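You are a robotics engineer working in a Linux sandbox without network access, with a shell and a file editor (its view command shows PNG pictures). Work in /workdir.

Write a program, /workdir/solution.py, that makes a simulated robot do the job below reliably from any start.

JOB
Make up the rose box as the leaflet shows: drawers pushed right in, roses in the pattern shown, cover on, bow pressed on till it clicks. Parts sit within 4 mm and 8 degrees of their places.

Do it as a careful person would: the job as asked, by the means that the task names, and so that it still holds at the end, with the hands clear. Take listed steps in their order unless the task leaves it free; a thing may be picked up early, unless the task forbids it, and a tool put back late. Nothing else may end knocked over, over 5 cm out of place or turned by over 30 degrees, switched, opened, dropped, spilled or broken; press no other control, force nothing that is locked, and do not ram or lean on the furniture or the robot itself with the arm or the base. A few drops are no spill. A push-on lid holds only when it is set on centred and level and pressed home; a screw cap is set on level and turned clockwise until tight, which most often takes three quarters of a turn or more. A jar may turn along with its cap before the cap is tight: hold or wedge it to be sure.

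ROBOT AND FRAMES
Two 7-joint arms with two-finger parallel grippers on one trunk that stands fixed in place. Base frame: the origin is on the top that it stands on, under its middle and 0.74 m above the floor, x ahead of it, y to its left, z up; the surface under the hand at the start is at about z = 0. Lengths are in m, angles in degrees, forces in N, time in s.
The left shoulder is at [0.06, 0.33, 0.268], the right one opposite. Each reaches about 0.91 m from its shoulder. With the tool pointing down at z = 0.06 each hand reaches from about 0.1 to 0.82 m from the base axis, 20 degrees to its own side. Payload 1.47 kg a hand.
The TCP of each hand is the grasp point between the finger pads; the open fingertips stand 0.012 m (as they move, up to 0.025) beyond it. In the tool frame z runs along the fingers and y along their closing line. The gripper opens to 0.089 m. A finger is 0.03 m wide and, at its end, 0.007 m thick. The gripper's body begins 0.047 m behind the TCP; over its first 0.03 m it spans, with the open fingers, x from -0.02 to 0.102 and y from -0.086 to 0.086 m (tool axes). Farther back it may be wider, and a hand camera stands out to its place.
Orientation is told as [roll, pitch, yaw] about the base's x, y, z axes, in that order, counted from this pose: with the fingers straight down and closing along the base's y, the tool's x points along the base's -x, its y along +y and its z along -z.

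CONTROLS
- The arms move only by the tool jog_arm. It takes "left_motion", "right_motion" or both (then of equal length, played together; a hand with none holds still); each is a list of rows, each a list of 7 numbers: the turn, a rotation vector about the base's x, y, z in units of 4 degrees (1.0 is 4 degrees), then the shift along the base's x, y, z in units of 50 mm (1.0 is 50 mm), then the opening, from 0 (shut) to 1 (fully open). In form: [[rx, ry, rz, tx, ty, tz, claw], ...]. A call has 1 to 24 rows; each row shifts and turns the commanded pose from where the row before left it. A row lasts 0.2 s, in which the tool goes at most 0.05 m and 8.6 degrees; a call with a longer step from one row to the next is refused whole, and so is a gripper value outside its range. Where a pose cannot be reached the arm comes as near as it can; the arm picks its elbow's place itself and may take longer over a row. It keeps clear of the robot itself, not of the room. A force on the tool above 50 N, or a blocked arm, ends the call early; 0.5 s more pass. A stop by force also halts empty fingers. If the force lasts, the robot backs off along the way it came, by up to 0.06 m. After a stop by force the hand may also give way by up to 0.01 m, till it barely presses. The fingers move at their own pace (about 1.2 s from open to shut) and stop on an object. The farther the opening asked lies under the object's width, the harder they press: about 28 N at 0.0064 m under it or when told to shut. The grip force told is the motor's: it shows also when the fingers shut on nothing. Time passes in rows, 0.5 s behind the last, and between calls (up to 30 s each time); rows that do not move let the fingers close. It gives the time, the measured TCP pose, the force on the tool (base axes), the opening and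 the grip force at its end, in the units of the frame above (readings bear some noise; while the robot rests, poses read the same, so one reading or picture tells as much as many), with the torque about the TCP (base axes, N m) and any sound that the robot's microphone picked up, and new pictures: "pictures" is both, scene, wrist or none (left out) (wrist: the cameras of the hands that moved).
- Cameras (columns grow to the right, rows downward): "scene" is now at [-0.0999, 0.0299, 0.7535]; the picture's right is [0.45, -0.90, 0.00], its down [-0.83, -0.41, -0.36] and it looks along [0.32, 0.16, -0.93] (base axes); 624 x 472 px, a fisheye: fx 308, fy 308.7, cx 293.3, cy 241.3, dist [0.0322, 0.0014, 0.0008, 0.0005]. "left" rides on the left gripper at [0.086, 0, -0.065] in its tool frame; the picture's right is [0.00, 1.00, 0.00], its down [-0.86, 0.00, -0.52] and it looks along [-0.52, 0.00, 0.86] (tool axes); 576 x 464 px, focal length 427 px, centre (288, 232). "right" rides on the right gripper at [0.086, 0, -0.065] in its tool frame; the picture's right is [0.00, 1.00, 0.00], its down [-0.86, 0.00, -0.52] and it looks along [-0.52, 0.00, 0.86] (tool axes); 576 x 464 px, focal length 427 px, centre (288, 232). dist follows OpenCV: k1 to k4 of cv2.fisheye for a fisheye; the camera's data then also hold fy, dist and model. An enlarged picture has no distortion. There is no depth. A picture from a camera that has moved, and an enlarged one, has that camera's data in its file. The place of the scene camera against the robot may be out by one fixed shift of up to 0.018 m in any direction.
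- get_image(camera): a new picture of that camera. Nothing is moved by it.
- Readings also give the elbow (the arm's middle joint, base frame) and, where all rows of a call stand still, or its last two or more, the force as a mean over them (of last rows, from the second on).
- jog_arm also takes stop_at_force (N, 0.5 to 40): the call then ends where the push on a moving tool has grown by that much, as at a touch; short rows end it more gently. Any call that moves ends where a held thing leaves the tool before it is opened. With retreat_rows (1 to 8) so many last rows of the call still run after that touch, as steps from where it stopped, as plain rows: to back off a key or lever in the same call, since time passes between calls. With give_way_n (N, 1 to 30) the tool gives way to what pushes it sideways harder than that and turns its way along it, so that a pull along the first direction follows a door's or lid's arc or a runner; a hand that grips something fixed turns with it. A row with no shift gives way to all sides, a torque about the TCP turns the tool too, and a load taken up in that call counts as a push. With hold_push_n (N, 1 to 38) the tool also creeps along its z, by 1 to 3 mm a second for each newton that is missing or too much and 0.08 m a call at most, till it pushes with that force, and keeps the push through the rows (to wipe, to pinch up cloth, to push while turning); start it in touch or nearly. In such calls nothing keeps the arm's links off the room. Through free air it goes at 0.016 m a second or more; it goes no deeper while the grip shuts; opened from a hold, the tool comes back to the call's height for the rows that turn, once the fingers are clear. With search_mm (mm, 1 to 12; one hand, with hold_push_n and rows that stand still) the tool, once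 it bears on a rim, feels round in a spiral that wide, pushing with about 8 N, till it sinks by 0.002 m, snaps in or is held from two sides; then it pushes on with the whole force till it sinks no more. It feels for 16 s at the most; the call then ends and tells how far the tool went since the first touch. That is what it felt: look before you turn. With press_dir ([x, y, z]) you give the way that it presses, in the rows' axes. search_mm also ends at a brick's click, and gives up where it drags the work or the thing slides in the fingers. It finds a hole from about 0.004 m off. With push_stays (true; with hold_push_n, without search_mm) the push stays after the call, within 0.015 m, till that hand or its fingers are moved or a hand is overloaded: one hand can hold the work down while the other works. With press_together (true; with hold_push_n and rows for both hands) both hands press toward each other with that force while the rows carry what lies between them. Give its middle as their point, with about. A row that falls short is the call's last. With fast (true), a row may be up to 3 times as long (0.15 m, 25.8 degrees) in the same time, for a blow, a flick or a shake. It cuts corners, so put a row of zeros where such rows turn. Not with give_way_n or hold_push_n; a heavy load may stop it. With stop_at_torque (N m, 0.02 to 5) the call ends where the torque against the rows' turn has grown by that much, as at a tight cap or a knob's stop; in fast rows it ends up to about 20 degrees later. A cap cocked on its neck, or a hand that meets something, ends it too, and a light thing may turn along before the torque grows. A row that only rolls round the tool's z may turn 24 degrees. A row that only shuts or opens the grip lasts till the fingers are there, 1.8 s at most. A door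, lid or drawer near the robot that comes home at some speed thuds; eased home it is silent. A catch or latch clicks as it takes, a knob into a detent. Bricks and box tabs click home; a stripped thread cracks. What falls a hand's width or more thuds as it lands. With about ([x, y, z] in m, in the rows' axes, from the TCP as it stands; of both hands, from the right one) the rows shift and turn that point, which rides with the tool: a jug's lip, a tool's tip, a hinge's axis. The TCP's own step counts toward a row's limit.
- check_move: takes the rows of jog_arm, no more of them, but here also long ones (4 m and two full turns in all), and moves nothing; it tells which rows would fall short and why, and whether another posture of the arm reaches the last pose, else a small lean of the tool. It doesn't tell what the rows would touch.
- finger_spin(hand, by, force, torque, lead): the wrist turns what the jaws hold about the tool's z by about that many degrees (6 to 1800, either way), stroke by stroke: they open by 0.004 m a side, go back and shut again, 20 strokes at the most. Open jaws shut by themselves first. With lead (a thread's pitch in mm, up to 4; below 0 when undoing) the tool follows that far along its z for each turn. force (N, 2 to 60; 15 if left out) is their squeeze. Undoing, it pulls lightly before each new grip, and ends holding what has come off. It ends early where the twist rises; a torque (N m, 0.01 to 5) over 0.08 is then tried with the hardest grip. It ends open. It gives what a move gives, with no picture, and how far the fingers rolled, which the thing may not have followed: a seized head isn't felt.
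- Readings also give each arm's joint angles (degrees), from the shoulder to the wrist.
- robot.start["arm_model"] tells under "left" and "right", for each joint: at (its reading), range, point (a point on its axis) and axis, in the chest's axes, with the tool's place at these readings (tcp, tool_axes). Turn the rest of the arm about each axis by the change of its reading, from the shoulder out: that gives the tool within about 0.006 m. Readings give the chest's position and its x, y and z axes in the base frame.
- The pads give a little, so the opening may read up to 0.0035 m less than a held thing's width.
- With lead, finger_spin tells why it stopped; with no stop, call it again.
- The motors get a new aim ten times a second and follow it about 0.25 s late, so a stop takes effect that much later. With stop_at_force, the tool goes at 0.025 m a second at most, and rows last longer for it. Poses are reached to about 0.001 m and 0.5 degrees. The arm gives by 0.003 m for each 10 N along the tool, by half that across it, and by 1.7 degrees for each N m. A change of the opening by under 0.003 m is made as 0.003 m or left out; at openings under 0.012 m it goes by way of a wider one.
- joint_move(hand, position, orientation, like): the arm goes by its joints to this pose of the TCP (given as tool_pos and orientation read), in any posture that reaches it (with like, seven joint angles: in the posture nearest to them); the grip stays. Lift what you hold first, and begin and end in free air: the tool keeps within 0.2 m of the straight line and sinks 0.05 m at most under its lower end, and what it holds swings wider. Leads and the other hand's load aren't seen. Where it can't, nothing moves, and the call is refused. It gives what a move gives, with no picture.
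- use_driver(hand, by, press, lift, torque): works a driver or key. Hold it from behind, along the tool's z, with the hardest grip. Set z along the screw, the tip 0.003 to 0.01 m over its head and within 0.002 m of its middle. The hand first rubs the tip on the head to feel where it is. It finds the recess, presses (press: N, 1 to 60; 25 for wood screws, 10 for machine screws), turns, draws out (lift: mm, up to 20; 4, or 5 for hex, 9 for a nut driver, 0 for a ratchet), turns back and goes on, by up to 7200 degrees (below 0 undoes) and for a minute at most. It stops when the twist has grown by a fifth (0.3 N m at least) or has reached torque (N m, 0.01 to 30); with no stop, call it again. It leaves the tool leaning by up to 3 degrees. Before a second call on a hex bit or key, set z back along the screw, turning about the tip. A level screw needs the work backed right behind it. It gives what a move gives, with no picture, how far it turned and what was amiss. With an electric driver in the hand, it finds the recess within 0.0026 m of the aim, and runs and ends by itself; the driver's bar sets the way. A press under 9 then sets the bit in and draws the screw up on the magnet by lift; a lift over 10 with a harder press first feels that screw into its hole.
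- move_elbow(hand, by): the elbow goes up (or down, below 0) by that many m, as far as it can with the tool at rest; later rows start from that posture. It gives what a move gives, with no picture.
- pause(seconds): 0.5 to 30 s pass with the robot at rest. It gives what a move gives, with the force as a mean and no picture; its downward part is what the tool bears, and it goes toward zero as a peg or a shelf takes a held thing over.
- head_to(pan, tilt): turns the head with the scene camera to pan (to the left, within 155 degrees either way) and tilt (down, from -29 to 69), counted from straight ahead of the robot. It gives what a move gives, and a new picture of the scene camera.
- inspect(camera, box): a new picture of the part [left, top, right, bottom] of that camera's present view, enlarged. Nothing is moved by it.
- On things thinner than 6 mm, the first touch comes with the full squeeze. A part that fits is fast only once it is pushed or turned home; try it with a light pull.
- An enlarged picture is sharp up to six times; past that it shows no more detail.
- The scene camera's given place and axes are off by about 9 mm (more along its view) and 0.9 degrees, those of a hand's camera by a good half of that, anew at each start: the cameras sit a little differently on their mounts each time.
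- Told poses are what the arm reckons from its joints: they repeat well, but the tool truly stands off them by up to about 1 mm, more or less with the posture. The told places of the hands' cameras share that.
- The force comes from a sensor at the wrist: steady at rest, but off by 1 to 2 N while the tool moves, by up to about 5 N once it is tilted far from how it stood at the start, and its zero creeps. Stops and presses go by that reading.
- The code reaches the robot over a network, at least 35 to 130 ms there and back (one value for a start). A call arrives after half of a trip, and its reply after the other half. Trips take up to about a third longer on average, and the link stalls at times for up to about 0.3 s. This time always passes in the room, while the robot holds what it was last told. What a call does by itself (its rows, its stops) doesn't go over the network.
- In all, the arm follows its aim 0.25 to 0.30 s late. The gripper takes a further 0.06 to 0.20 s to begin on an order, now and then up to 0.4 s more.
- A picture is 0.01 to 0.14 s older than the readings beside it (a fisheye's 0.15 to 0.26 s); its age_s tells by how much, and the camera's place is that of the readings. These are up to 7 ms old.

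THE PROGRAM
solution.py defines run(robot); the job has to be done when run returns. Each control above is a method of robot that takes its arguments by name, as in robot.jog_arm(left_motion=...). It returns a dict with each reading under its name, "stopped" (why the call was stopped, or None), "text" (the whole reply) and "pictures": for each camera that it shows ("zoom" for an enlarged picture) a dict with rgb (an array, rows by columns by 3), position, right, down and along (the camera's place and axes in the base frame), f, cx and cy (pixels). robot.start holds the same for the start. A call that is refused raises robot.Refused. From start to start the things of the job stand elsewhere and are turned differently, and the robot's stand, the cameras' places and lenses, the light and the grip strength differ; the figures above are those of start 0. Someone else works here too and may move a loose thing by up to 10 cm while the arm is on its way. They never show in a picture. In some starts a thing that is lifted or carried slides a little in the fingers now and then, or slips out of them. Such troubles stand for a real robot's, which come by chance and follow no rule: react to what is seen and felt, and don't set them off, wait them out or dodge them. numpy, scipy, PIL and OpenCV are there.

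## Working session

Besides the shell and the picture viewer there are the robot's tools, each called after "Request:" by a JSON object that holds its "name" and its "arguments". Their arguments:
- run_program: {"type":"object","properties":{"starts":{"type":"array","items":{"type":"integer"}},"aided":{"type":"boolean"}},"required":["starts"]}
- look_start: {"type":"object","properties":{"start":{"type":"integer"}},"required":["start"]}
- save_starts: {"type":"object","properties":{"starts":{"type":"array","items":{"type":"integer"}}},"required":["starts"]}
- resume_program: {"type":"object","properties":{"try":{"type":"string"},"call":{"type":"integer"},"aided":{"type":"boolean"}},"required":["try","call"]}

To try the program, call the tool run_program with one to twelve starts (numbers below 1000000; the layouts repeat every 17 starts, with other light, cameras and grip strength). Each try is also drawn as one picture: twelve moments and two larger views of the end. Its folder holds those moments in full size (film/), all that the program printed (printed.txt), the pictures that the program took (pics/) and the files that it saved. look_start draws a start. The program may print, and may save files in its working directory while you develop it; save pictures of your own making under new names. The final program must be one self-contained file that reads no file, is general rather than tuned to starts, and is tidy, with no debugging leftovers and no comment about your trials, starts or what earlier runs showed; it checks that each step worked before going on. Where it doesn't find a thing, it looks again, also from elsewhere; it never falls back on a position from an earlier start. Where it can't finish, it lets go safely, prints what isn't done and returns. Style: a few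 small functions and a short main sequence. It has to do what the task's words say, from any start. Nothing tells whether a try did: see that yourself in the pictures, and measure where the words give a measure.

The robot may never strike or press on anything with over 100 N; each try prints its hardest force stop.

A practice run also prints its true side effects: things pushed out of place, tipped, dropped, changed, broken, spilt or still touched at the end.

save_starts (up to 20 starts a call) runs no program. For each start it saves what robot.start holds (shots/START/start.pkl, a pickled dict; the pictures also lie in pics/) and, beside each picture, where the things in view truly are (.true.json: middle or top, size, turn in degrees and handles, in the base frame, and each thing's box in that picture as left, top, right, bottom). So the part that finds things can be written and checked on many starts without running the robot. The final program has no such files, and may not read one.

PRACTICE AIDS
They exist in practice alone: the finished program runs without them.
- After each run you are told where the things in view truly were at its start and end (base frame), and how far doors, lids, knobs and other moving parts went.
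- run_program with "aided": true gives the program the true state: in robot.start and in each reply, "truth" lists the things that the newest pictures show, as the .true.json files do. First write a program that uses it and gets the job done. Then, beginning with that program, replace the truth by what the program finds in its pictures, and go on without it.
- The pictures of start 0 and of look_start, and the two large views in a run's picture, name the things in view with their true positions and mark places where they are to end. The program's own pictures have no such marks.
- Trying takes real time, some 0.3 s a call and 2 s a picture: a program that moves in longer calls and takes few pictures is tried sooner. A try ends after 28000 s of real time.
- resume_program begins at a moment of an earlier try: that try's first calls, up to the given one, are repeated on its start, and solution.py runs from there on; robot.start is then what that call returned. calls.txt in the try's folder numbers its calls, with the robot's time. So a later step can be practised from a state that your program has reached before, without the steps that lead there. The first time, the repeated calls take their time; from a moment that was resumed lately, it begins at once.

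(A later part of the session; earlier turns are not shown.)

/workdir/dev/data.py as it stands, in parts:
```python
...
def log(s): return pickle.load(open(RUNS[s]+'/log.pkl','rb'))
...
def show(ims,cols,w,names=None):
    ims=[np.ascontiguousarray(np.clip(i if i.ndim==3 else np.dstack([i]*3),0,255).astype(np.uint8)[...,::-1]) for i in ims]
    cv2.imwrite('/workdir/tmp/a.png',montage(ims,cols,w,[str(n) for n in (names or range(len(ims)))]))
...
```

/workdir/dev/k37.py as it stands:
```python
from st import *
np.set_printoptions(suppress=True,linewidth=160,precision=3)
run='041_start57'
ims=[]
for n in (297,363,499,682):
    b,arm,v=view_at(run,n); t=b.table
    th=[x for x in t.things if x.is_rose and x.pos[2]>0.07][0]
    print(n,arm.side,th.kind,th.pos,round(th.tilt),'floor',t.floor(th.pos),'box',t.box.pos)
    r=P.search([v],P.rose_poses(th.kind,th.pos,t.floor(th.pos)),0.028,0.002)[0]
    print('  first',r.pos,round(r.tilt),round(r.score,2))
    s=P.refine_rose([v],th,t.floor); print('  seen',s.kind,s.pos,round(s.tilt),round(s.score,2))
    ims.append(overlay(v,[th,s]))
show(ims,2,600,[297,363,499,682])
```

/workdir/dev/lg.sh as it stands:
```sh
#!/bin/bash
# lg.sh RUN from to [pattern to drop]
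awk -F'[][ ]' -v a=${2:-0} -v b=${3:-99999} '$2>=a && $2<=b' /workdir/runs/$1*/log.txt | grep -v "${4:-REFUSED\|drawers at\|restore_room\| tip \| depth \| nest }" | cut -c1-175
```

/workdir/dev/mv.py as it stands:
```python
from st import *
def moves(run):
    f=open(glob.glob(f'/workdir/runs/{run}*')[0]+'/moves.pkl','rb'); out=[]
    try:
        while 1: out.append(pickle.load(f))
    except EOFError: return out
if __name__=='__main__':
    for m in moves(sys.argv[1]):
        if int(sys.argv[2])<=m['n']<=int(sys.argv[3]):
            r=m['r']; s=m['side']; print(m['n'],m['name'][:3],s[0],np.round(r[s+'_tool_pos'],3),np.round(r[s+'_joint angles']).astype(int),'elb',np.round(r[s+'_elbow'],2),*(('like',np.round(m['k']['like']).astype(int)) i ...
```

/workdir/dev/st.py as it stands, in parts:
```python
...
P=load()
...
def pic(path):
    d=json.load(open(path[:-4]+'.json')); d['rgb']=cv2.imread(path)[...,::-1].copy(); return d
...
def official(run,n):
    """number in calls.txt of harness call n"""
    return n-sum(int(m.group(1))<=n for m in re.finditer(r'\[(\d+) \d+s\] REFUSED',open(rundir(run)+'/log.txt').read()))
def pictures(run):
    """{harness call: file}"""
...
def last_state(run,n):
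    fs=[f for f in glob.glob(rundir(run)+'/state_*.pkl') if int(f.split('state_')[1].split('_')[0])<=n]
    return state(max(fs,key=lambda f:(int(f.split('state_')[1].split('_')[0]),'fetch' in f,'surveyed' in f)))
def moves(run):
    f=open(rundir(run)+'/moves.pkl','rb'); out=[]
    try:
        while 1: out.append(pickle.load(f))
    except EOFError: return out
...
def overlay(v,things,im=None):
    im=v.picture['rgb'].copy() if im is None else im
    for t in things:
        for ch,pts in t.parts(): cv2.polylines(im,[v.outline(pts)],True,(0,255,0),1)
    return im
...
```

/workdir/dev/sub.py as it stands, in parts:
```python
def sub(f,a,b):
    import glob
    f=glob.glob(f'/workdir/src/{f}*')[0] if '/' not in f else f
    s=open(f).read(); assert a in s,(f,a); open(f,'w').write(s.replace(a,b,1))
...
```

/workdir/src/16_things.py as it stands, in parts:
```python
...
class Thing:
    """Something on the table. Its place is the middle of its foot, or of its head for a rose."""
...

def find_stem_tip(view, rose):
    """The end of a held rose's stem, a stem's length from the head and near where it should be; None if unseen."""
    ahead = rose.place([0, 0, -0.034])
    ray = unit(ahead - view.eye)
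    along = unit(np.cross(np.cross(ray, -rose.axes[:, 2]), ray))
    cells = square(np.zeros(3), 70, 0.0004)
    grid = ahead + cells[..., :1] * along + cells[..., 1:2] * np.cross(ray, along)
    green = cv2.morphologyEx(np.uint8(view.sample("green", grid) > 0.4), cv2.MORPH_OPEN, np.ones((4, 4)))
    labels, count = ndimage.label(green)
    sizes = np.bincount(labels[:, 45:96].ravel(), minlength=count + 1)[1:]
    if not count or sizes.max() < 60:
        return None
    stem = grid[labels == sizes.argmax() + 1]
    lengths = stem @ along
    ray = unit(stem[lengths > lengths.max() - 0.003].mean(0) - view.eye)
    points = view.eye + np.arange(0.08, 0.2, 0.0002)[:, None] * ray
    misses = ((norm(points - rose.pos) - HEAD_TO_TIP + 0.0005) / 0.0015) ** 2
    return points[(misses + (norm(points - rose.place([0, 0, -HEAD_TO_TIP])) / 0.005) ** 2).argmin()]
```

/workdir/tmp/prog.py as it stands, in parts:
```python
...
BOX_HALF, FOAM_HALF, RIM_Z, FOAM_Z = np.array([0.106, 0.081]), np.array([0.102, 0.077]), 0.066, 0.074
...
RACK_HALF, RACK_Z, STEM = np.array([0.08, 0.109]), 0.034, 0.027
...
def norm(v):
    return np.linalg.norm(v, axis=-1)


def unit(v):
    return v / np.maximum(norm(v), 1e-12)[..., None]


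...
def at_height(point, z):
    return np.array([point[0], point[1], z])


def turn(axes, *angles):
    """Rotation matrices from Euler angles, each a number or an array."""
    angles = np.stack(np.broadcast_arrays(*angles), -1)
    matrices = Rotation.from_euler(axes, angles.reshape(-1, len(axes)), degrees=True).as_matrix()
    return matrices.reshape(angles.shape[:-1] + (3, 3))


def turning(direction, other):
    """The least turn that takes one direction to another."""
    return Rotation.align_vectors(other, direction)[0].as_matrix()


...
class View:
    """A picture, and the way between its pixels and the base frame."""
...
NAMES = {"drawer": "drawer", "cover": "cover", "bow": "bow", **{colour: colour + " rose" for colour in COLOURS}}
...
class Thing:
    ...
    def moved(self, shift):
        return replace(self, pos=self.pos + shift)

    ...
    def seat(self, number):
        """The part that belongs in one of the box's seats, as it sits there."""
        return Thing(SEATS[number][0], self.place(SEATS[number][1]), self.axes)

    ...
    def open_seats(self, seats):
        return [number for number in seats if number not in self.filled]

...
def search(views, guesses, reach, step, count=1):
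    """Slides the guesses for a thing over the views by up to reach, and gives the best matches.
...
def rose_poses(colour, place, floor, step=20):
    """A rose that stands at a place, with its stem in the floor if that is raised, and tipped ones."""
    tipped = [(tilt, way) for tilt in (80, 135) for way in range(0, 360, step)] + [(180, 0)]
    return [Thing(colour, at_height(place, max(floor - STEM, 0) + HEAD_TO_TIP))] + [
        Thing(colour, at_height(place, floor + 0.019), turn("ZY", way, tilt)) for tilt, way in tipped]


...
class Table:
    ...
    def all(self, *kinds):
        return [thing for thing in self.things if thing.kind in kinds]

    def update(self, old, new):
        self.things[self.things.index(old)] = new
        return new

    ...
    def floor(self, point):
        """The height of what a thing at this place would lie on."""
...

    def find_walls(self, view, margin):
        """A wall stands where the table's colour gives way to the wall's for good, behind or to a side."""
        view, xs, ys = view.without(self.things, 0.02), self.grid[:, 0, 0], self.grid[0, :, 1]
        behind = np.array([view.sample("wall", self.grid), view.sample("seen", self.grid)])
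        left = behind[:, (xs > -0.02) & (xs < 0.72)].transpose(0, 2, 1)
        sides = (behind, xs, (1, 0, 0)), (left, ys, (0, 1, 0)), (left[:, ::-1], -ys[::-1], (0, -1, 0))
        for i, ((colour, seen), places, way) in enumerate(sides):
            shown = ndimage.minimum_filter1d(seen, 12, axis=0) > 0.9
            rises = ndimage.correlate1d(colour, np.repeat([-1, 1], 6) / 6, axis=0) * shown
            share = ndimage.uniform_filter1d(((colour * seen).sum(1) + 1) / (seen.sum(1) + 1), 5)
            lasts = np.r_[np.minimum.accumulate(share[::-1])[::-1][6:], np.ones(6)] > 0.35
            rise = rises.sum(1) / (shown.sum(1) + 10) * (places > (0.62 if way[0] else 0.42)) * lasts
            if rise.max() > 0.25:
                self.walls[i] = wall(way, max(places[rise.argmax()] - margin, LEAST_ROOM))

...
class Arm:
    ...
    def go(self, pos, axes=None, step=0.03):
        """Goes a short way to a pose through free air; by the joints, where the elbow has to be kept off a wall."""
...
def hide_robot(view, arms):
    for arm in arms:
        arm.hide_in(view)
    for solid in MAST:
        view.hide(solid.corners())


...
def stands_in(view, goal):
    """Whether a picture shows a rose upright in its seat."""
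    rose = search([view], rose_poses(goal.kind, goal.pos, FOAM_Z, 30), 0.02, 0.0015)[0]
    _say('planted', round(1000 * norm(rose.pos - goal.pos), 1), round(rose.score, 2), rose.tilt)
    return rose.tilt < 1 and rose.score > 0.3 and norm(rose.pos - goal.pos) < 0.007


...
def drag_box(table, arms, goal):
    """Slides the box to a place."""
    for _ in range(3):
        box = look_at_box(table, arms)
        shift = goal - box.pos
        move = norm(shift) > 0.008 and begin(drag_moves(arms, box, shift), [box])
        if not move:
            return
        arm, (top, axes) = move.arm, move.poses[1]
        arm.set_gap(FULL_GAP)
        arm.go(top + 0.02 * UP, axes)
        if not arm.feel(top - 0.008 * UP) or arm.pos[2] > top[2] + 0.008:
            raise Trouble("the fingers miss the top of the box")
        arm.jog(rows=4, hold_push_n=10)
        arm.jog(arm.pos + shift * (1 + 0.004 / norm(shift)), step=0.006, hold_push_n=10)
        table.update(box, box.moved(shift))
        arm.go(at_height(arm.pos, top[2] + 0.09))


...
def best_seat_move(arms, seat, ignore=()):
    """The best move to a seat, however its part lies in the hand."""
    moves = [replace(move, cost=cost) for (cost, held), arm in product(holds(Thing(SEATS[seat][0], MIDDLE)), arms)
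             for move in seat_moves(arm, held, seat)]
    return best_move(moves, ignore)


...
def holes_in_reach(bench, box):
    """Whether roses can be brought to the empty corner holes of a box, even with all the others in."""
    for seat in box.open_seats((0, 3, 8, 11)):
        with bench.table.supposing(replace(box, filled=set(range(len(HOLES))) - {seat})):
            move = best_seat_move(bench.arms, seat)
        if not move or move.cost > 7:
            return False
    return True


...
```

View /workdir/tmp/a.png

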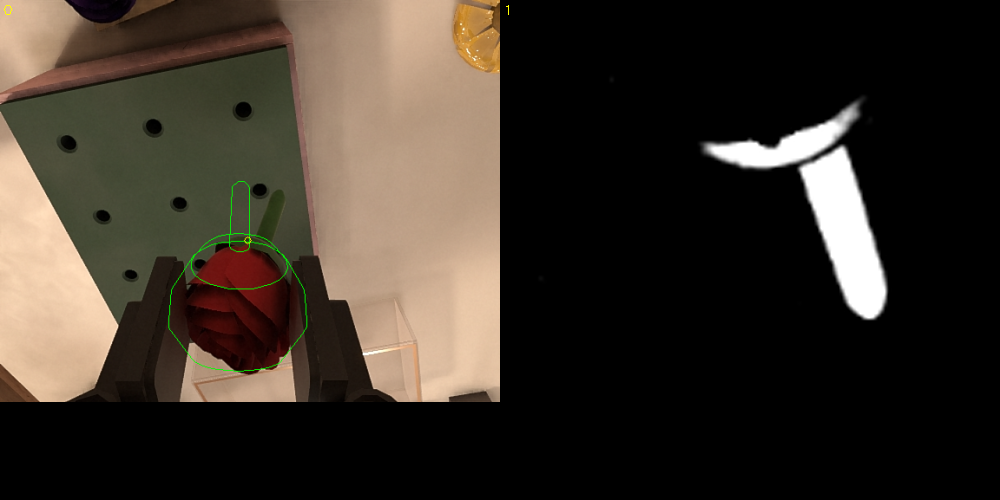

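```bash
cd /workdir/dev; cat sub.py; cat data.py | head -30; cat > k40.py <<'EOF'
from st import *
import inspect
np.set_printoptions(suppress=True,linewidth=160,precision=1)
src=open('/workdir/src/16_things.py').read(); src=src[src.index('def find_stem_tip'):]
new=src.replace("labels, count = ndimage.label(green)","labels, count = ndimage.label(cv2.morphologyEx(green, cv2.MORPH_CLOSE, np.ones((7, 7))))").replace('def find_stem_tip','def find_stem_tip2')
exec(new,P.__dict__)
N=0
for d in sorted(glob.glob('/workdir/runs/0[34]*')):
    run=d.split('/')[-1]
    if int(run[:3])<35 or not glob.glob(d+'/log.txt'): continue
    L=[l for l in open(d+'/log.txt') if '] tip [' in l]
    if not L: continue
    ps=pictures(run); ms=moves(run)
    for l in L:
        n=int(l[1:].split()[0]); m=re.findall(r'\[([-\d. e]+)\]',l.split('tip')[1]); a,e=[np.array(x.split(),float)/1000 for x in m[:2]]
        k=max(k for k in ps if k<=n)
        try: b=last_state(run,k)
        except Exception: continue
        for mm in ms:
            if mm['n']<=k: b.arms[0].readings.update(mm['r'])
        arm=[x for x in b.arms if x.side in ps[k]][0]
        p=np.array([0,0,0.02]); s=P.unit(p-e); arm.held=P.Thing('red',e+0.046*s,P.turning(P.UP,s) if s[2]>-0.9999 else P.turn('Y',180))
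        v=P.View(arm.camera,pic(ps[k]))
        t1,t2=[None if t is None else (t-arm.pos)@arm.axes*1000 for t in (f(v,arm.load) for f in (P.find_stem_tip,P.find_stem_tip2))]
        N+=1
        if (t1 is None)!=(t2 is None) or t1 is not None and P.norm(t1-t2)>0.7: print(run,n,e*1000,t1,t2)
print(N)
EOF
time python3 k40.py
```

```text
def sub(f,a,b):
    import glob
    f=glob.glob(f'/workdir/src/{f}*')[0] if '/' not in f else f
    s=open(f).read(); assert a in s,(f,a); open(f,'w').write(s.replace(a,b,1))
def cut(f,a,b,new):
    """replace from the start of a up to (not including) b"""
    import glob
    f=glob.glob(f'/workdir/src/{f}*')[0] if '/' not in f else f
    s=open(f).read(); i=s.index(a); j=s.index(b,i+1) if b else len(s); open(f,'w').write(s[:i]+new+s[j:])
import pickle,glob,sys,numpy as np,cv2
sys.path.insert(0,'/workdir/dev')
from mont import montage
RUNS={int(d.split('start')[1]):d for d in sorted(glob.glob('/workdir/runs/014_start8')+glob.glob('/workdir/runs/015_*'))}
def log(s): return pickle.load(open(RUNS[s]+'/log.pkl','rb'))
def truth(L):
    T={}
    for p in L:
        for a in p['truth'] or []: T[(a['name'],tuple(np.round(a['centre'],2)))]=a
    return list(T.values())
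def show(ims,cols,w,names=None):
    ims=[np.ascontiguousarray(np.clip(i if i.ndim==3 else np.dstack([i]*3),0,255).astype(np.uint8)[...,::-1]) for i in ims]
    cv2.imwrite('/workdir/tmp/a.png',montage(ims,cols,w,[str(n) for n in (names or range(len(ims)))]))
def load(*names):
    src=''.join(open(f).read() for f in sorted(glob.glob('/workdir/src/*.py')))
    open('/workdir/tmp/prog.py','w').write(src); sys.path.insert(0,'/workdir/tmp')
    import prog; return prog
040_start41 259 [-11.3   0.   64.1] None [-10.8  -4.3  63.6]
041_start57 237 [14.3 -0.  63.2] [-9.6  2.  62.6] [13.3 14.  60.7]
594
real	0m26.836s
user	0m20.343s
sys	0m1.856s
```

```bash
cd /workdir/dev; python3 - <<'EOF'
from sub import *
sub('16','labels, count = ndimage.label(green)','labels, count = ndimage.label(cv2.morphologyEx(green, cv2.MORPH_CLOSE, np.ones((7, 7))))')
EOF
cat > k41.py <<'EOF'
from st import *
np.set_printoptions(suppress=True,linewidth=160,precision=2)
def both(v,kind,c,step):
    gs=P.rose_poses(kind,c,0.074,step)
    r=P.search([v],gs,0.02,0.0015)[0]
    return r
out=[];ims=[]
for d in sorted(glob.glob('/workdir/runs/0[34]*')):
    run=d.split('/')[-1]
    if int(run[:3])<39 or not glob.glob(d+'/log.txt'): continue
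    lines=open(d+'/log.txt').readlines(); ps=pictures(run); ms=moves(run); seat=None
    for l in lines:
        if '] plan ' in l: seat=int(re.search(r'(left|right) (\d+) ',l).group(2))
        if '] planted ' not in l: continue
        n=int(l[1:].split()[0]); k=max(k for k in ps if k<=n)
        b=last_state(run,k)
        for mm in ms:
            if mm['n']<=k: b.arms[0].readings.update(mm['r'])
        arm=[x for x in b.arms if x.side in ps[k]][0]
        for a in b.arms: a.held=None
        v=P.View(arm.camera,pic(ps[k])); P.hide_robot(v,b.arms)
        if seat is None or seat>11: continue
        g=b.table.box.seat(seat)
        r30,r10=both(v,g.kind,g.pos,30),both(v,g.kind,g.pos,10)
        out.append((r30.tilt>1,r10.tilt>1))
        if r10.tilt>1 or r30.tilt>1: print(run,n,g.kind,l.split('planted')[1].strip(),'|',round(r30.tilt),round(r30.score,2),round(r10.tilt),round(r10.score,2)); ims.append(overlay(v,[r10]))
print(len(out),np.sum(out,0)); show(ims[:8],4,380)
EOF
time python3 k41.py
```

```text
041_start57 255 red 3.4 0.58 80.0 | 80 0.58 80 0.78
267 [1 1]
real	0m51.041s
user	0m49.929s
sys	0m0.568s
```

```bash
cd /workdir/dev; python3 - <<'EOF'
from sub import *
sub('16','''    tipped = [(tilt, way) for tilt in (80, 135) for way in range(0, 360, step)] + [(180, 0)]
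''','''    ways = range(0, 360, 10 if floor > RACK_Z else step)  # on the foam, only its stem shows that a rose lies
    tipped = [*product((80, 135), ways), (180, 0)]
''')
sub('50','rose_poses(goal.kind, goal.pos, FOAM_Z, 30)','rose_poses(goal.kind, goal.pos, FOAM_Z)')
sub('17','''    def find_walls(''','''    def riders(self):
        """The parts that lie loose on the box."""
        return [thing for thing in self.all(*NAMES) if self.floor(thing.pos) == FOAM_Z]

    def find_walls(''')
sub('60','''        table.update(box, box.moved(shift))
        arm.go(at_height(arm.pos, top[2] + 0.09))''','''        for thing in [box] + table.riders():
            table.update(thing, thing.moved(shift))
        arm.go(at_height(arm.pos, top[2] + 0.09))''')
sub('60','''    for seat in box.open_seats((0, 3, 8, 11)):
''','''    riders = bench.table.riders()
    for seat in box.open_seats((0, 3, 8, 11)):
''')
sub('60','move = best_seat_move(bench.arms, seat)\n','move = best_seat_move(bench.arms, seat, riders)\n')
EOF
python3 k37.py; grep -n "" ../runs/041_start93/log.txt | cut -c1-200 | grep -v "drawers at\|REFUSED" | sed -n '1,32p'
```

```text
297 left red [0.313 0.016 0.093] 80 floor 0.074 box [ 0.271 -0.036  0.   ]
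  first [0.327 0.03  0.093] 80 0.79
  seen red [0.326 0.031 0.093] 80 0.78
363 left red [0.326 0.031 0.093] 80 floor 0.0 box [ 0.233 -0.036  0.   ]
  first [0.297 0.045 0.046] 0 0.54
  seen red [0.3   0.032 0.093] 80 0.71
499 left red [0.278 0.019 0.093] 80 floor 0.074 box [ 0.212 -0.072  0.   ]
  first [ 0.268 -0.004  0.093] 80 0.73
  seen red [ 0.269 -0.004  0.093] 80 0.74
682 left red [ 0.233 -0.004  0.093] 80 floor 0.074 box [ 0.163 -0.101  0.   ]
  first [ 0.219 -0.032  0.093] 80 0.72
  seen red [ 0.22  -0.032  0.093] 80 0.72
1:[57 96s] surveyed walls [0.71, 0.85, 2.0] missing {} real 100s
2:[57 96s] == make_room real 100 cpu 11
3:[57 96s] room 5.0 [0. 0. 0.] [cover(0.243,0.102,0.000 y-5 s0.59)<0.6,-0.7 0.2>] left 1
4:[57 96s] set aside cover(0.243,0.102,0.000 y-5 s0.59)<0.6,-0.7 0.2> right [ 0.15 -0.15  0.  ] 3.8 166
9:[68 141s] hover cover(0.242,0.102,0.000 y-5 s0.56)<0.4,-0.8 0.0> [ 0.0009 -0.0003  0.    ] 0.8
10:[79 178s] == fetch [12 13] real 380 cpu 194
11:[79 178s] plan drawer(0.418,0.105,0.000 y175 s0.60)<-0.1,0.7 0.2> left 13 2.4 180
12:[87 191s] hover drawer(0.419,0.105,0.000 y175 s0.72)<0.3,0.2 0.2> [-0.     -0.0001  0.    ] 0.48
13:[94 203s] check_box 0.001 0.22 0.22
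14:[105 222s] drawer out 0.0416 -0.0004
15:[117 248s] drawer out -0.0009 -0.0008
16:[117 248s] == fetch [12] real 433 cpu 196
18:[117 248s] plan drawer(0.498,0.076,0.000 y-180 s0.73)<0.3,0.2 0.0> left 12 4.4 180
19:[125 261s] hover drawer(0.498,0.075,0.000 y-179 s0.77)<0.1,-0.3 0.6> [-0.0004  0.0005  0.    ] 0.53
20:[132 273s] check_box 0.0011 0.74 0.74
21:[135 281s] regrip 0.0027
22:[145 295s] drawer out 0.0978 0.0266
23:[145 295s] TROUBLE a drawer has missed its slot | note_drawer:1729 < fit_drawer:1763 < fit:2119 < fetch:2143
24:[182 357s] surveyed walls [0.71, 0.85, 2.0] missing {} real 525s
25:[182 357s] == make_room real 525 cpu 207
27:[182 357s] room 3.5 [0. 0. 0.] [] left 2
28:[182 357s] == fetch [12] real 527 cpu 208
30:[182 357s] plan drawer(0.237,0.230,0.000 y8 s0.66)<-0.5,-0.4 0.2> left 12 5.1 156
31:[188 376s] hover drawer(0.237,0.230,0.000 y8 s0.70)<-0.5,-0.4 0.2> [-0.0001 -0.0001  0.    ] 0.6
32:[195 386s] check_box 0.0022 0.3 0.3
33:[205 404s] drawer out 0.043 0.0003
34:[215 423s] drawer out -0.001 -0.0
35:[215 423s] == restore_room real 577 cpu 210
37:[215 423s] restore [-0.009 -0.061  0.   ] [-0.009 -0.061  0.   ]
38:[227 443s] == fetch [0 1 2 3] real 598 cpu 216
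40:[227 443s] plan purple(0.423,0.333,0.019 y84 t80 s0.80)<-0.2,0.2 t80> left 2 8.8 160
41:[232 483s] hover purple(0.423,0.333,0.019 y84 t80 s0.74)<-0.1,0.7 t80> [ 0.0002 -0.0001  0.    ] 0.73
```

```bash
cd /workdir/dev; bash lg.sh 041_start93 470 640 "REFUSED\|drawers at\|restore_room"; grep -h "cover in hand" ../runs/0[34]*/log.txt | cut -c1-190 | tail -32
```

```text
[472 827s] planted 0.9 0.91 0.0
[472 827s] == fetch [14] real 995 cpu 301
[472 827s] plan cover(0.150,-0.511,0.000 y90 s0.36)<-0.8,-0.8 0.0> right 14 4.2 166
[481 846s] hover cover(0.151,-0.510,0.000 y90 s0.51)<0.0,-0.0 0.2> [-0.001  -0.0013  0.    ] 0.83
[490 861s] check_box 0.0031 0.46 0.46
[490 861s] cover in hand cover(0.331,0.270,0.198 y170 s0.08)<3.1,-2.6 -4.9> cover(0.332,0.270,0.198 y173 s0.51)<3.7,-2.6 -1.9> true [ 3.3  0.2 48.1] t3 dyaw 1.9
[492 866s] nest (0.003, 0.014, 1) [ 0.0005 -0.0006 -0.    ]
[493 868s] nest (0.003, 0.002, 1) [-0.0008  0.0001  0.0008]
[494 869s] nest (-0.004, 0.002, 1) [-0.0027 -0.002   0.0006]
[496 871s] nest (-0.003, 0.003, 0) [-0.0046 -0.0049  0.0067]
[498 874s] nest (-0.003, -0.005, 0) [-0.0039 -0.0038  0.0139]
[501 877s] cover top 0.1281
[505 882s] nest (0.003, 0.014, 1) [0.0008 0.0004 0.0004]
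[506 884s] nest (0.003, 0.002, 1) [-0.      0.0005  0.0013]
[507 885s] nest (-0.004, 0.002, 1) [0.0009 0.0003 0.0003]
[508 886s] nest (-0.003, 0.003, 0) [0.0016 0.0022 0.0051]
[510 888s] nest (-0.003, -0.005, 0) [0.0023 0.0021 0.0132]
[513 892s] cover top 0.1283
[517 897s] nest (0.003, 0.014, 1) [ 0.0002 -0.0003  0.0011]
[518 898s] nest (0.003, 0.002, 1) [ 0.0009  0.0001 -0.0002]
[519 901s] nest (-0.004, 0.002, 1) [-0.002   0.0002 -0.0001]
[520 902s] nest (-0.003, 0.003, 0) [-0.0036  0.003   0.006 ]
[522 904s] nest (-0.003, -0.005, 0) [-0.0032  0.0036  0.0136]
[525 908s] cover top 0.1282
[528 912s] TROUBLE the cover does not go down | put_cover:1902 < fit:2119 < fetch:2143
[543 933s] surveyed walls [0.71, 0.85, 2.0] missing {} real 1168s
[547 942s] check_box 0.0052 0.47 0.47
[547 942s] cover in hand cover(0.335,0.276,0.194 y-178 s0.10)<2.8,-2.0 0.2> cover(0.335,0.277,0.197 y174 s0.08)<3.4,-1.4 -7.8> true [ 5.6 -0.6 51.5] t1 dyaw 7.8
[549 947s] nest (0.003, 0.014, 1) [ 0.0005 -0.0002 -0.    ]
[550 948s] nest (0.003, 0.002, 1) [-0.0007  0.0007  0.0005]
[551 949s] nest (-0.004, 0.002, 1) [-0.0001 -0.001  -0.0015]
[552 950s] nest (-0.003, 0.003, 0) [ 0.0006 -0.0002  0.0016]
[553 952s] nest (-0.003, -0.005, 0) [-0.0002  0.0012  0.007 ]
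[555 955s] cover top 0.1202
[556 956s] == fetch [15] real 1204 cpu 308
[556 956s] plan bow(0.470,0.303,0.000 y0 s0.74)<0.4,0.1> left 15 2.2 180
[563 968s] hover bow(0.471,0.306,0.000 y0 s0.90)<1.0,2.5> [-0.0001  0.0002  0.    ] 0.91
[569 976s] peg [-0.001   0.0027  0.    ] 0.9831666350364685 
[572 980s] bow [0.0008 0.0001 0.0191] [-0.8, 0.0, 2.0]
[573 986s]    text: the left tool went since the first touch: [-0.0018, 0.0034, -0.0198]
[573 986s]    text: heard: snap
[573 986s]    text: stopped in row 8 (left hand): it sank and bears again, or is held from two sides; the commanded pose is now the measured one
[573 986s] press 20 [0.2829 0.3182 0.156 ] [-1.7, 0.4, 2.2]
[573 986s] bow [-0.0004  0.0035 -0.0008] [-1.7, 0.4, 2.2]
[580 996s] END real 1263s cpu 309s
[475 769s] cover in hand cover(0.284,0.334,0.209 y90 s0.21)<-0.1,1.0 -0.0> cover(0.284,0.334,0.209 y91 s0.38)<0.1,1.0 1.0> true [-0.2 -0.1 44.6] t0 dyaw -1.0
[518 921s] cover in hand cover(0.253,-0.043,0.211 y86 s0.09)<-0.9,-0.1 -1.5> cover(0.253,-0.043,0.209 y88 s0.40)<-1.5,0.5 1.0> true [-0.7  0.9 43.8] t0 dyaw -1.0
[392 620s] cover in hand cover(0.309,0.366,0.209 y-172 s0.08)<0.7,-0.1 -1.4> cover(0.308,0.367,0.209 y-171 s0.36)<0.2,0.5 -0.4> true [-1.6  0.4 45.1] t0 dyaw 0.4
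[753 1314s] cover in hand cover(0.291,0.282,0.205 y160 s0.07)<1.1,-0.2 -2.3> cover(0.291,0.282,0.208 y162 s0.55)<0.8,-0.4 -0.3> true [-0.9 -0.2 45.7] t1 dyaw 0.3
[383 600s] cover in hand cover(0.295,-0.049,0.208 y86 s0.19)<-0.7,0.5 0.3> cover(0.295,-0.050,0.209 y87 s0.43)<-0.6,-0.1 0.8> true [-0.2  0.5 45.2] t0 dyaw -0.8
[396 631s] cover in hand cover(0.332,-0.097,0.209 y-91 s0.10)<0.3,0.2 -0.7> cover(0.332,-0.097,0.209 y-90 s0.36)<0.3,-0.4 -0.2> true [ 0.   0.1 44.6] t0 dyaw 0.2
[369 580s] cover in hand cover(0.277,-0.087,0.208 y-94 s0.21)<-0.0,0.8 -0.1> cover(0.277,-0.088,0.208 y-96 s0.38)<0.2,0.2 -1.6> true [ 0.6  0.2 46.1] t0 dyaw 1.6
[449 669s] cover in hand cover(0.254,-0.064,0.209 y90 s0.17)<1.3,-0.5 -0.1> cover(0.254,-0.063,0.209 y90 s0.43)<0.8,0.1 -0.1> true [-0.3 -0.8 44.2] t0 dyaw 0.1
[355 530s] cover in hand cover(0.322,-0.081,0.209 y90 s0.12)<-0.7,-0.6 0.2> cover(0.322,-0.081,0.209 y91 s0.45)<-1.0,-1.2 0.7> true [ 1.7  1.  45.2] t0 dyaw -0.7
[480 755s] cover in hand cover(0.344,0.218,0.209 y-89 s0.15)<-0.1,0.5 0.1> cover(0.344,0.217,0.209 y-89 s0.34)<-0.3,-0.1 -0.4> true [-0.5 -0.3 45.7] t0 dyaw 0.4
[447 775s] cover in hand cover(0.238,-0.092,0.208 y-171 s0.20)<-0.9,0.6 -0.2> cover(0.239,-0.093,0.209 y-172 s0.66)<-0.3,-0.0 -1.2> true [-0.2 -0.2 44.7] t0 dyaw 1.2
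[708 1174s] cover in hand cover(0.346,0.411,0.207 y25 s0.17)<1.3,1.6 0.2> cover(0.347,0.410,0.207 y25 s0.56)<1.6,1.4 0.2> true [-2.1  0.6 46.3] t0 dyaw -0.2
[547 940s] cover in hand cover(0.280,0.322,0.201 y5 s0.00)<-0.4,1.1 0.5> cover(0.280,0.322,0.207 y4 s0.33)<-0.1,1.1 -0.5> true [-1.6  0.1 45.4] t0 dyaw 0.5
[554 1038s] cover in hand cover(0.313,0.381,0.198 y8 s0.03)<0.3,-0.3 1.3> cover(0.313,0.381,0.198 y5 s0.28)<0.3,0.3 -2.2> true [ 5.5 -0.2 45.8] t0 dyaw 2.2
[603 1109s] cover in hand cover(0.259,0.271,0.194 y-168 s0.09)<-2.7,-2.1 1.4> cover(0.260,0.271,0.197 y-173 s0.28)<-2.1,-2.3 -4.1> true [ 4.7  0.1 54.4] t4 dyaw 4.1
[420 668s] cover in hand cover(0.292,0.304,0.209 y-93 s0.11)<-0.3,0.4 -0.3> cover(0.292,0.304,0.209 y-93 s0.40)<-0.2,-0.2 0.2> true [-0.1 -0.4 45.1] t0 dyaw -0.2
[403 640s] cover in hand cover(0.313,0.367,0.208 y14 s0.12)<0.9,1.0 1.8> cover(0.313,0.367,0.208 y13 s0.36)<1.0,1.3 1.3> true [-1.1  0.2 45.6] t0 dyaw -1.3
[472 741s] cover in hand cover(0.312,0.353,0.207 y16 s0.16)<2.1,0.1 -0.1> cover(0.311,0.353,0.208 y9 s0.50)<1.5,0.3 -7.1> true [-1.5  0.  45.3] t1 dyaw 7.1
[577 1030s] cover in hand cover(0.311,0.296,0.205 y-176 s0.09)<0.6,-0.5 -0.7> cover(0.310,0.296,0.207 y-175 s0.33)<-0.0,0.1 0.3> true [-6.9 -0.2 45.6] t0 dyaw -0.3
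[396 688s] cover in hand cover(0.301,0.296,0.200 y6 s0.08)<-0.9,0.5 0.2> cover(0.302,0.296,0.206 y6 s0.56)<-0.3,0.2 0.2> true [-6.6  0.3 45.1] t0 dyaw -0.2
[466 790s] cover in hand cover(0.257,-0.111,0.209 y12 s0.18)<-0.5,-0.0 0.0> cover(0.257,-0.112,0.209 y11 s0.38)<0.1,-0.6 -1.5> true [-0.3  0.1 45.9] t0 dyaw 1.5
[421 678s] cover in hand cover(0.244,-0.082,0.209 y-33 s0.11)<1.1,1.2 -0.7> cover(0.243,-0.082,0.209 y-32 s0.64)<0.5,0.6 -0.2> true [ 1.  -0.1 45.1] t0 dyaw 0.2
[360 563s] cover in hand cover(0.320,-0.080,0.209 y90 s0.15)<0.4,-0.4 -1.3> cover(0.320,-0.081,0.209 y91 s0.45)<0.4,-1.0 0.2> true [ 1.  -0.4 45. ] t0 dyaw -0.2
[362 589s] cover in hand cover(0.318,-0.060,0.209 y89 s0.13)<0.8,-0.0 1.8> cover(0.317,-0.059,0.209 y87 s0.42)<0.2,0.6 0.3> true [-0.6 -0.2 45.1] t1 dyaw -0.3
[506 900s] cover in hand cover(0.325,0.146,0.208 y-95 s0.14)<-0.0,0.5 -0.4> cover(0.325,0.145,0.209 y-97 s0.62)<0.1,-0.1 -1.9> true [ 0.3 -0.2 45.5] t0 dyaw 1.9
[386 657s] cover in hand cover(0.276,-0.070,0.209 y82 s0.12)<-0.0,-1.2 -0.8> cover(0.276,-0.070,0.209 y83 s0.47)<-0.1,-0.7 0.2> true [ 0.2 -0.  44.7] t0 dyaw -0.2
[523 882s] cover in hand cover(0.231,-0.044,0.211 y3 s0.07)<1.6,-0.8 3.5> cover(0.230,-0.043,0.210 y-1 s0.32)<1.0,-0.2 0.0> true [-0.9 -0.2 44.6] t0 dyaw 0.0
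[375 561s] cover in hand cover(0.328,-0.095,0.208 y-90 s0.05)<-0.3,1.0 0.5> cover(0.328,-0.096,0.208 y-91 s0.41)<0.3,0.4 0.0> true [-0.1  0.6 44.2] t0 dyaw -0.0
[370 582s] cover in hand cover(0.281,-0.087,0.210 y-94 s0.11)<0.5,-0.2 -0.4> cover(0.280,-0.087,0.210 y-95 s0.43)<0.3,0.4 -0.9> true [ 1.2  0.5 44. ] t0 dyaw 0.9
[396 611s] cover in hand cover(0.250,-0.063,0.209 y85 s0.10)<-0.3,0.7 -0.3> cover(0.250,-0.063,0.209 y86 s0.39)<-0.2,0.7 0.7> true [-1.   0.3 45. ] t0 dyaw -0.7
[490 861s] cover in hand cover(0.331,0.270,0.198 y170 s0.08)<3.1,-2.6 -4.9> cover(0.332,0.270,0.198 y173 s0.51)<3.7,-2.6 -1.9> true [ 3.3  0.2 48.1] t3 dyaw 1.9
[547 942s] cover in hand cover(0.335,0.276,0.194 y-178 s0.10)<2.8,-2.0 0.2> cover(0.335,0.277,0.197 y174 s0.08)<3.4,-1.4 -7.8> true [ 5.6 -0.6 51.5] t1 dyaw 7.8
```

```bash
cd /workdir; cat dev/build.py; python3 dev/build.py --resume runs/041_start57/state_256_survey.pkl --abort; cd dev; python3 -c "
from st import *
print(official('041_start57',256))"; sed -n 250,258p ../runs/041_start57/calls.txt
```

```text
"""build.py [--final] [--resume pkl] [--only code] [--trace a,b]"""
import argparse,glob
p=argparse.ArgumentParser(); p.add_argument('--final',action='store_true'); p.add_argument('--resume',default=''); p.add_argument('--only',default=''); p.add_argument('--trace',default=''); p.add_argument('--abort',action='store_true')
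a=p.parse_args()
src=''.join(open(f).read() for f in sorted(glob.glob('/workdir/src/*.py')))
if a.final: src=''.join(l for l in src.splitlines(True) if not l.lstrip().startswith('_say(')); assert '_say' not in src and '_err' not in src
if not a.final:
    import os
    if a.only.endswith('.py'): a.only=open(a.only).read()
    src+=f"\n_RESUME={(os.path.abspath(a.resume) if a.resume else '')!r}; _ONLY={a.only!r}; _ABORT={a.abort}; _TRACE={[t for t in a.trace.split(',') if t]!r}\n"+open('/workdir/dev/harness.py').read()
open('/workdir/solution.py','w').write(src); compile(src,'solution.py','exec'); print(len(src.split('\n')),'lines')
2351 lines
256
250 448.9 s jog_arm
251 450.1 s jog_arm
252 451.4 s jog_arm
253 452.8 s jog_arm
254 454.0 s jog_arm
255 454.2 s get_image
256 455.9 s jog_arm
257 461.9 s joint_move
258 462.7 s joint_move
```

Request:
{"name": "resume_program", "arguments": {"try": "runs/041_start57", "call": 256, "aided": true}}

```text
start 57: the program ran to its end; ended at 1353 s after 536 calls; force stops 0; side effects: none; picture: runs/042_start57/film.png
truly, at the start (base frame, m): rose box middle [0.256, -0.053, 0.037], turned -93.0 degrees; soap drawer middle [0.43, -0.129, 0.015], turned -170.0 degrees; soap drawer middle [0.607, -0.296, 0.015], turned 141.0 degrees; soap rose middle [0.529, 0.236, 0.034], turned 149.0 degrees; soap rose middle [0.436, 0.163, 0.038], turned -87.0 degrees; soap rose middle [0.439, 0.105, 0.038], turned -87.0 degrees; soap rose middle [0.482, 0.311, 0.031], turned -17.0 degrees; soap rose middle [0.378, 0.16, 0.038], turned -87.0 degrees; soap rose middle [0.381, 0.103, 0.038], turned -87.0 degrees; soap rose middle [0.308, 0.4, 0.016], turned 3.0 degrees; soap rose middle [0.32, 0.158, 0.038],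 turned -87.0 degrees; soap rose middle [0.323, 0.1, 0.038], turned -87.0 degrees; soap rose middle [0.117, 0.226, 0.031], turned 178.0 degrees; soap rose middle [0.262, 0.155, 0.038], turned -87.0 degrees; soap rose middle [0.265, 0.097, 0.038], turned -87.0 degrees; clear cover middle [0.291, -0.309, 0.037], turned -1.0 degrees
truly, at the end (base frame, m): rose box middle [0.257, -0.052, 0.037], turned -96.0 degrees; soap drawer middle [0.225, 0.001, 0.019], turned -96.0 degrees; soap drawer middle [0.215, -0.097, 0.019], turned -96.0 degrees; soap rose middle [0.404, -0.602, 0.016], turned 119.0 degrees; soap rose middle [0.205, -0.071, 0.078], turned -64.0 degrees; soap rose middle [0.2, -0.122, 0.078], turned -93.0 degrees; soap rose middle [0.3, -0.132, 0.078], turned -21.0 degrees; soap rose middle [0.25, -0.127, 0.078], turned -109.0 degrees; soap rose middle [0.215, 0.028, 0.078], turned -64.0 degrees; soap rose middle [0.314, 0.017, 0.078], turned -33.0 degrees; soap rose middle [0.265, 0.023, 0.078], turned -65.0 degrees; soap rose middle [0.26, -0.028, 0.078], turned -110.0 degrees; soap rose middle [0.254, -0.077, 0.078], turned 1.0 degrees; soap rose middle [0.31, -0.033, 0.078], turned -61.0 degrees; soap rose middle [0.305, -0.082, 0.078], turned -79.0 degrees; clear cover middle [0.291, -0.309, 0.037], turned -1.0 degrees
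Looking again: a red rose is not where it was.
Looking again: the fingers met something above a white rose.
Looking again: the fingers met something above a purple rose.
Looking again: there is no room to put the red rose down.
Looking again: there is no room to put the red rose down.
Looking again: there is no room to put the red rose down.
Looking again: there is no room to put the red rose down.
Looking again: there is no room to put the red rose down.
Looking again: there is no room to put the red rose down.
Looking again: there is no room to put the red rose down.
Looking again: there is no room to put the red rose down.
Looking again: there is no room to put the red rose down.
Looking again: there is no room to put the red rose down.
Looking again: there is no room to put the red rose down.
Looking again: there is no room to put the red rose down.
While leaving: there is no room to put the red rose down.
While leaving: there is no room to put the red rose down.
Not done: front row, cover, bow.
[792] END real 1260s cpu 274s
```

```bash
cd /workdir/dev; bash lg.sh 042_start57 250 800 "REFUSED\|drawers at\|restore_room\|== fetch\| hover \| planted " | cut -c1-170 | head -90
```

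```text
[282 508s] surveyed walls [0.71, 0.48, 2.0] missing {} real 309s
[282 508s] plan red(0.314,0.016,0.093 y-110 t80 s0.76)<-0.5,-0.5 t80> left 0 2.4 150
[294 533s] tip [25.6  0.1 58.2] [23.5  0.  59.6] True True 6 true [ 8.2  0.5 35.3] t30 dyaw -76.6
[298 539s] depth 0.0257 [-0.4, 0.3, 0.2]
[302 544s] plan red(0.117,0.226,0.046 y0 s1.00)<-0.0,-0.2 t0> left 3 3.4 150
[308 554s] TROUBLE a red rose is not where it was | hover:1549 < take:1554 < fetch:2150
[330 592s] surveyed walls [0.71, 0.48, 2.0] missing {} real 370s
[330 592s] plan red(0.482,0.311,0.046 y0 s0.96)<0.1,0.3 t0> left 3 1.6 180
[341 612s] tip [ 0.7  1.3 66.3] [ 0.2 -0.  66.7] True True 6 true [ 1.3  0.9 35.3] t1 dyaw -17.6
[343 616s] depth 0.0273 [-0.1, -0.1, 0.3]
[347 621s] plan purple(0.264,0.096,0.053 y0 s0.92)<-0.6,-0.7 t0> left 2 1.0 180
[359 637s] tip [ 1.6 -0.7 65.5] [ 0.1 -0.  65.9] True True 7 true [ 2.4 -0.2 34.7] t0 dyaw -87.9
[361 641s] depth 0.0276 [-0.2, -0.3, 0.3]
[365 645s] plan white(0.261,0.155,0.053 y0 s0.87)<-0.8,-0.1 t0> left 1 1.9 180
[374 657s] TROUBLE the fingers met something above a white rose | take:1563 < fetch:2150 < complete:2174
[401 696s] surveyed walls [0.71, 0.48, 2.0] missing {} real 457s
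[401 696s] plan white(0.261,0.154,0.053 y0 s0.87)<-0.7,-0.6 t0> left 1 1.9 180
[412 713s] tip [ 2.   0.6 66.1] [ 0.6 -0.  66.4] True True 4 true [ 2.2  0.3 35.1] t1 dyaw -87.6
[414 717s] depth 0.0278 [-0.7, 0.0, 0.5]
[418 721s] plan purple(0.323,0.100,0.053 y0 s0.99)<-0.1,-0.4 t0> left 5 1.0 180
[430 736s] tip [ 1.8 -0.5 67.1] [ 0.1  0.  67.6] True True 5 true [ 2.2 -0.3 36. ] t0 dyaw -86.7
[432 741s] depth 0.0276 [-0.3, 0.1, 0.4]
[436 744s] plan white(0.321,0.158,0.053 y0 s0.84)<-0.3,-0.3 t0> left 4 1.2 180
[448 761s] tip [ 1.3  0.2 66. ] [-0.7  0.  66.3] True True 2 true [ 1.8  0.2 34.7] t1 dyaw -75.4
[450 764s] depth 0.0276 [-0.2, 0.1, 0.6]
[454 768s] plan white(0.378,0.161,0.053 y0 s0.82)<0.1,0.8 t0> left 7 0.8 180
[466 783s] tip [ 2.3  0.6 66.6] [ 0.7  0.  67. ] True True 5 true [ 1.8  1.  36.2] t0 dyaw -87.8
[468 787s] depth 0.0271 [-0.3, 0.4, 0.5]
[472 791s] set aside red(0.059,0.162,0.019 y128 t180 s0.83)<-0.0,-0.9 t180> right [ 0.43 -0.13  0.02] 11.8 60
[488 852s] plan red(0.430,-0.130,0.020 y-45 t100 s0.00)<2.3,-1.3 t100> right 6 6.3 140
[502 874s] tip [ 16.8 -16.2  59.9] [17.7 -0.  63.3] True True 3 true [ 3.1 -7.5 37.9] t34 dyaw -89.9
[505 878s] depth -0.0017 [0.2, 0.7, 1.2]
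[508 882s] depth 0.0272 [-0.1, 0.9, 1.0]
[512 887s] plan purple(0.381,0.103,0.053 y0 s0.98)<-0.1,-0.1 t0> left 8 1.2 180
[522 902s] TROUBLE the fingers met something above a purple rose | take:1563 < fetch:2150 < complete:2174
[549 952s] surveyed walls [0.71, 0.48, 2.0] missing {} real 770s
[549 952s] plan purple(0.382,0.103,0.053 y0 s0.89)<1.2,0.2 t0> left 8 1.1 180
[560 969s] tip [ 0.9  0.5 65.7] [ 0.4 -0.  66.2] True True 3 true [ 1.   0.2 34.7] t0 dyaw -87.2
[562 973s] depth 0.0267 [-0.2, 0.3, 0.6]
[566 977s] plan purple(0.440,0.106,0.053 y0 s0.86)<0.3,0.6 t0> left 11 1.0 180
[578 995s] tip [ 0.3 -0.2 66.1] [ 0.1 -0.  66.6] True True 3 true [ 0.3 -0.2 35.5] t1 dyaw -88.6
[580 999s] depth 0.0271 [-0.1, 0.2, 0.2]
[584 1003s] plan white(0.439,0.165,0.053 y0 s0.74)<1.6,1.2 t0> left 10 1.2 180
[596 1019s] tip [-0.5  2.  66. ] [-0.6 -0.  66.6] True True 2 true [ 0.4  0.8 34.9] t1 dyaw -88.5
[598 1023s] depth 0.0274 [-0.1, -0.1, 0.5]
[602 1027s] set aside red(0.535,0.234,0.019 y154 t156 s0.68)<0.1,0.4 t160> right [ 0.49 -0.09  0.02] 12.4 30
[613 1078s] TROUBLE there is no room to put the red rose down | unload:1647 < set_aside:1636 < <genexpr>:2157 < fetch:2157
[630 1103s] surveyed walls [0.71, 0.48, 2.0] missing {} real 959s
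[630 1103s] TROUBLE there is no room to put the red rose down | unload:1647 < complete:2173 < assemble:2187 < run:2226
[645 1123s] surveyed walls [0.71, 0.48, 2.0] missing {} real 983s
[645 1123s] TROUBLE there is no room to put the red rose down | unload:1647 < complete:2173 < assemble:2187 < run:2226
[660 1148s] surveyed walls [0.71, 0.48, 2.0] missing {} real 1011s
[660 1148s] TROUBLE there is no room to put the red rose down | unload:1647 < complete:2173 < assemble:2187 < run:2226
[675 1169s] surveyed walls [0.71, 0.48, 2.0] missing {} real 1038s
[675 1169s] TROUBLE there is no room to put the red rose down | unload:1647 < complete:2173 < assemble:2187 < run:2226
[691 1189s] surveyed walls [0.71, 0.48, 2.0] missing {} real 1066s
[691 1189s] TROUBLE there is no room to put the red rose down | unload:1647 < complete:2173 < assemble:2187 < run:2226
[707 1215s] surveyed walls [0.71, 0.48, 2.0] missing {} real 1097s
[707 1215s] TROUBLE there is no room to put the red rose down | unload:1647 < complete:2173 < assemble:2187 < run:2226
[722 1237s] surveyed walls [0.71, 0.48, 2.0] missing {} real 1124s
[722 1237s] TROUBLE there is no room to put the red rose down | unload:1647 < complete:2173 < assemble:2187 < run:2226
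[737 1256s] surveyed walls [0.71, 0.48, 2.0] missing {} real 1149s
[737 1256s] TROUBLE there is no room to put the red rose down | unload:1647 < complete:2173 < assemble:2187 < run:2226
[752 1277s] surveyed walls [0.71, 0.48, 2.0] missing {} real 1177s
[752 1277s] TROUBLE there is no room to put the red rose down | unload:1647 < complete:2173 < assemble:2187 < run:2226
[767 1296s] surveyed walls [0.71, 0.48, 2.0] missing {} real 1203s
[767 1296s] TROUBLE there is no room to put the red rose down | unload:1647 < complete:2173 < assemble:2187 < run:2226
[782 1318s] surveyed walls [0.71, 0.48, 2.0] missing {} real 1231s
[782 1318s] TROUBLE there is no room to put the red rose down | unload:1647 < complete:2173 < assemble:2187 < run:2226
[783 1320s] TROUBLE there is no room to put the red rose down | unload:1647 < empty_hands:2201 < leave:2216 < run:2231
[783 1320s] TROUBLE there is no room to put the red rose down | unload:1647 < empty_hands:2201 < leave:2216 < run:2231
[792 1353s] END real 1260s cpu 274s
```

```bash
cd /workdir/dev; python3 mv.py 042_start57 602 632 | cut -c1-170; grep REFUSED ../runs/042_start57/log.txt | cut -c1-220 | head; ls ../runs/042_start57/state_6[0-3]*; python3 st.py ../runs/042_start57/state_602_fetch.pkl ../runs/042_start57/state_630_surveyed.pkl
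```

```text
603 joi l [0.47 0.33 0.41] [-19 -12  16  99   4  92 -93] elb [0.05 0.31 0.57] like [-25 -12  21  99   4  92 -94] 
604 joi r [ 0.588 -0.278  0.378] [  16    9  -14   82    5   86 -148] elb [ 0.16 -0.31  0.55] like [  16    9  -13   82    5   86 -148] 
605 joi r [0.517 0.22  0.125] [ 49  45   0  72   9  49 -83] elb [ 0.22 -0.14  0.44] like [ 50  45  -2  72  10  50 -84] 
607 jog r [0.531 0.232 0.079] [ 49  54   0  66   8  48 -83] elb [ 0.24 -0.13  0.4 ] [0.1 0.7 1.3] 0.0885 
609 jog r [0.531 0.233 0.078] [ 49  54   0  65   8  48 -83] elb [ 0.24 -0.13  0.4 ] [-0.1  0.7  1.1] 0.0505 
610 jog r [0.531 0.231 0.039] [ 48  57   0  66   8  44 -84] elb [ 0.24 -0.12  0.38] [-1.   1.1  2.5] 0.0505 
611 jog r [0.531 0.231 0.038] [ 48  57   0  66   8  44 -84] elb [ 0.24 -0.12  0.38] [0.  0.8 1. ] 0.0315 
612 jog r [0.53  0.231 0.093] [ 48  52   1  66   7  50 -83] elb [ 0.24 -0.13  0.41] [-0.1  0.8  0.7] 0.0315 
613 jog r [0.53  0.231 0.133] [ 48  50   1  63   7  54 -82] elb [ 0.23 -0.14  0.42] [-0.3  1.   0.6] 0.0315 
614 jog r [0.53  0.232 0.201] [ 48  48   1  56   6  64 -81] elb [ 0.23 -0.14  0.43] [-0.2  0.6  0.8] 0.0315 
615 jog l [0.47 0.33 0.41] [-19 -12  16  99   3  92 -93] elb [0.05 0.31 0.57] [-0.4 -0.1  0.4] 0.0887 
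616 joi r [ 0.537 -0.292  0.304] [  10   10   -6   90    2   92 -128] elb [ 0.16 -0.32  0.55] like [   9   10   -6   90    2   91 -128] 
617 joi r [ 0.35 -0.62  0.41] [ -37  -11   -7   99   -1   92 -134] elb [ 0.05 -0.33  0.57] like [ -38  -11   -6   99   -1   92 -134] 
618 joi l [0.47 0.33 0.41] [-19 -12  16  99   3  92 -93] elb [0.05 0.31 0.57] like [-25 -12  21  99   4  92 -94] 
623 joi l [ 0.275 -0.022  0.255] [ 19 -20  24 135  41  64 -97] elb [0.   0.33 0.56] like [ 17 -20  25 135  42  64 -98] 
625 joi l [0.363 0.187 0.251] [  -9  -21   14  135   31   81 -125] elb [0.01 0.31 0.56] like [ -11  -21   16  135   32   81 -126] 
627 joi l [ 0.304 -0.281  0.231] [ 43  28  23  89  18  50 -68] elb [0.18 0.19 0.51] like [ 45  27  21  89  19  51 -68] 
629 joi l [0.504 0.036 0.181] [  13   17   11  106   29   64 -112] elb [0.19 0.29 0.53] like [  16   17    8  106   30   64 -112] 
631 jog l [0.505 0.037 0.2  ] [  13   16   11  105   28   66 -110] elb [0.18 0.29 0.54] [-0.8  0.2 -0.1] 0.0887 
632 joi l [0.47 0.33 0.41] [ -28  -13   23   99    5   92 -140] elb [0.05 0.3  0.56] like [ -31  -13   26   99    5   93 -140] 
../runs/042_start57/state_602_fetch.pkl
../runs/042_start57/state_615_survey.pkl
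../runs/042_start57/state_630_restore_room.pkl
../runs/042_start57/state_630_surveyed.pkl
../runs/042_start57/state_631_survey.pkl
```

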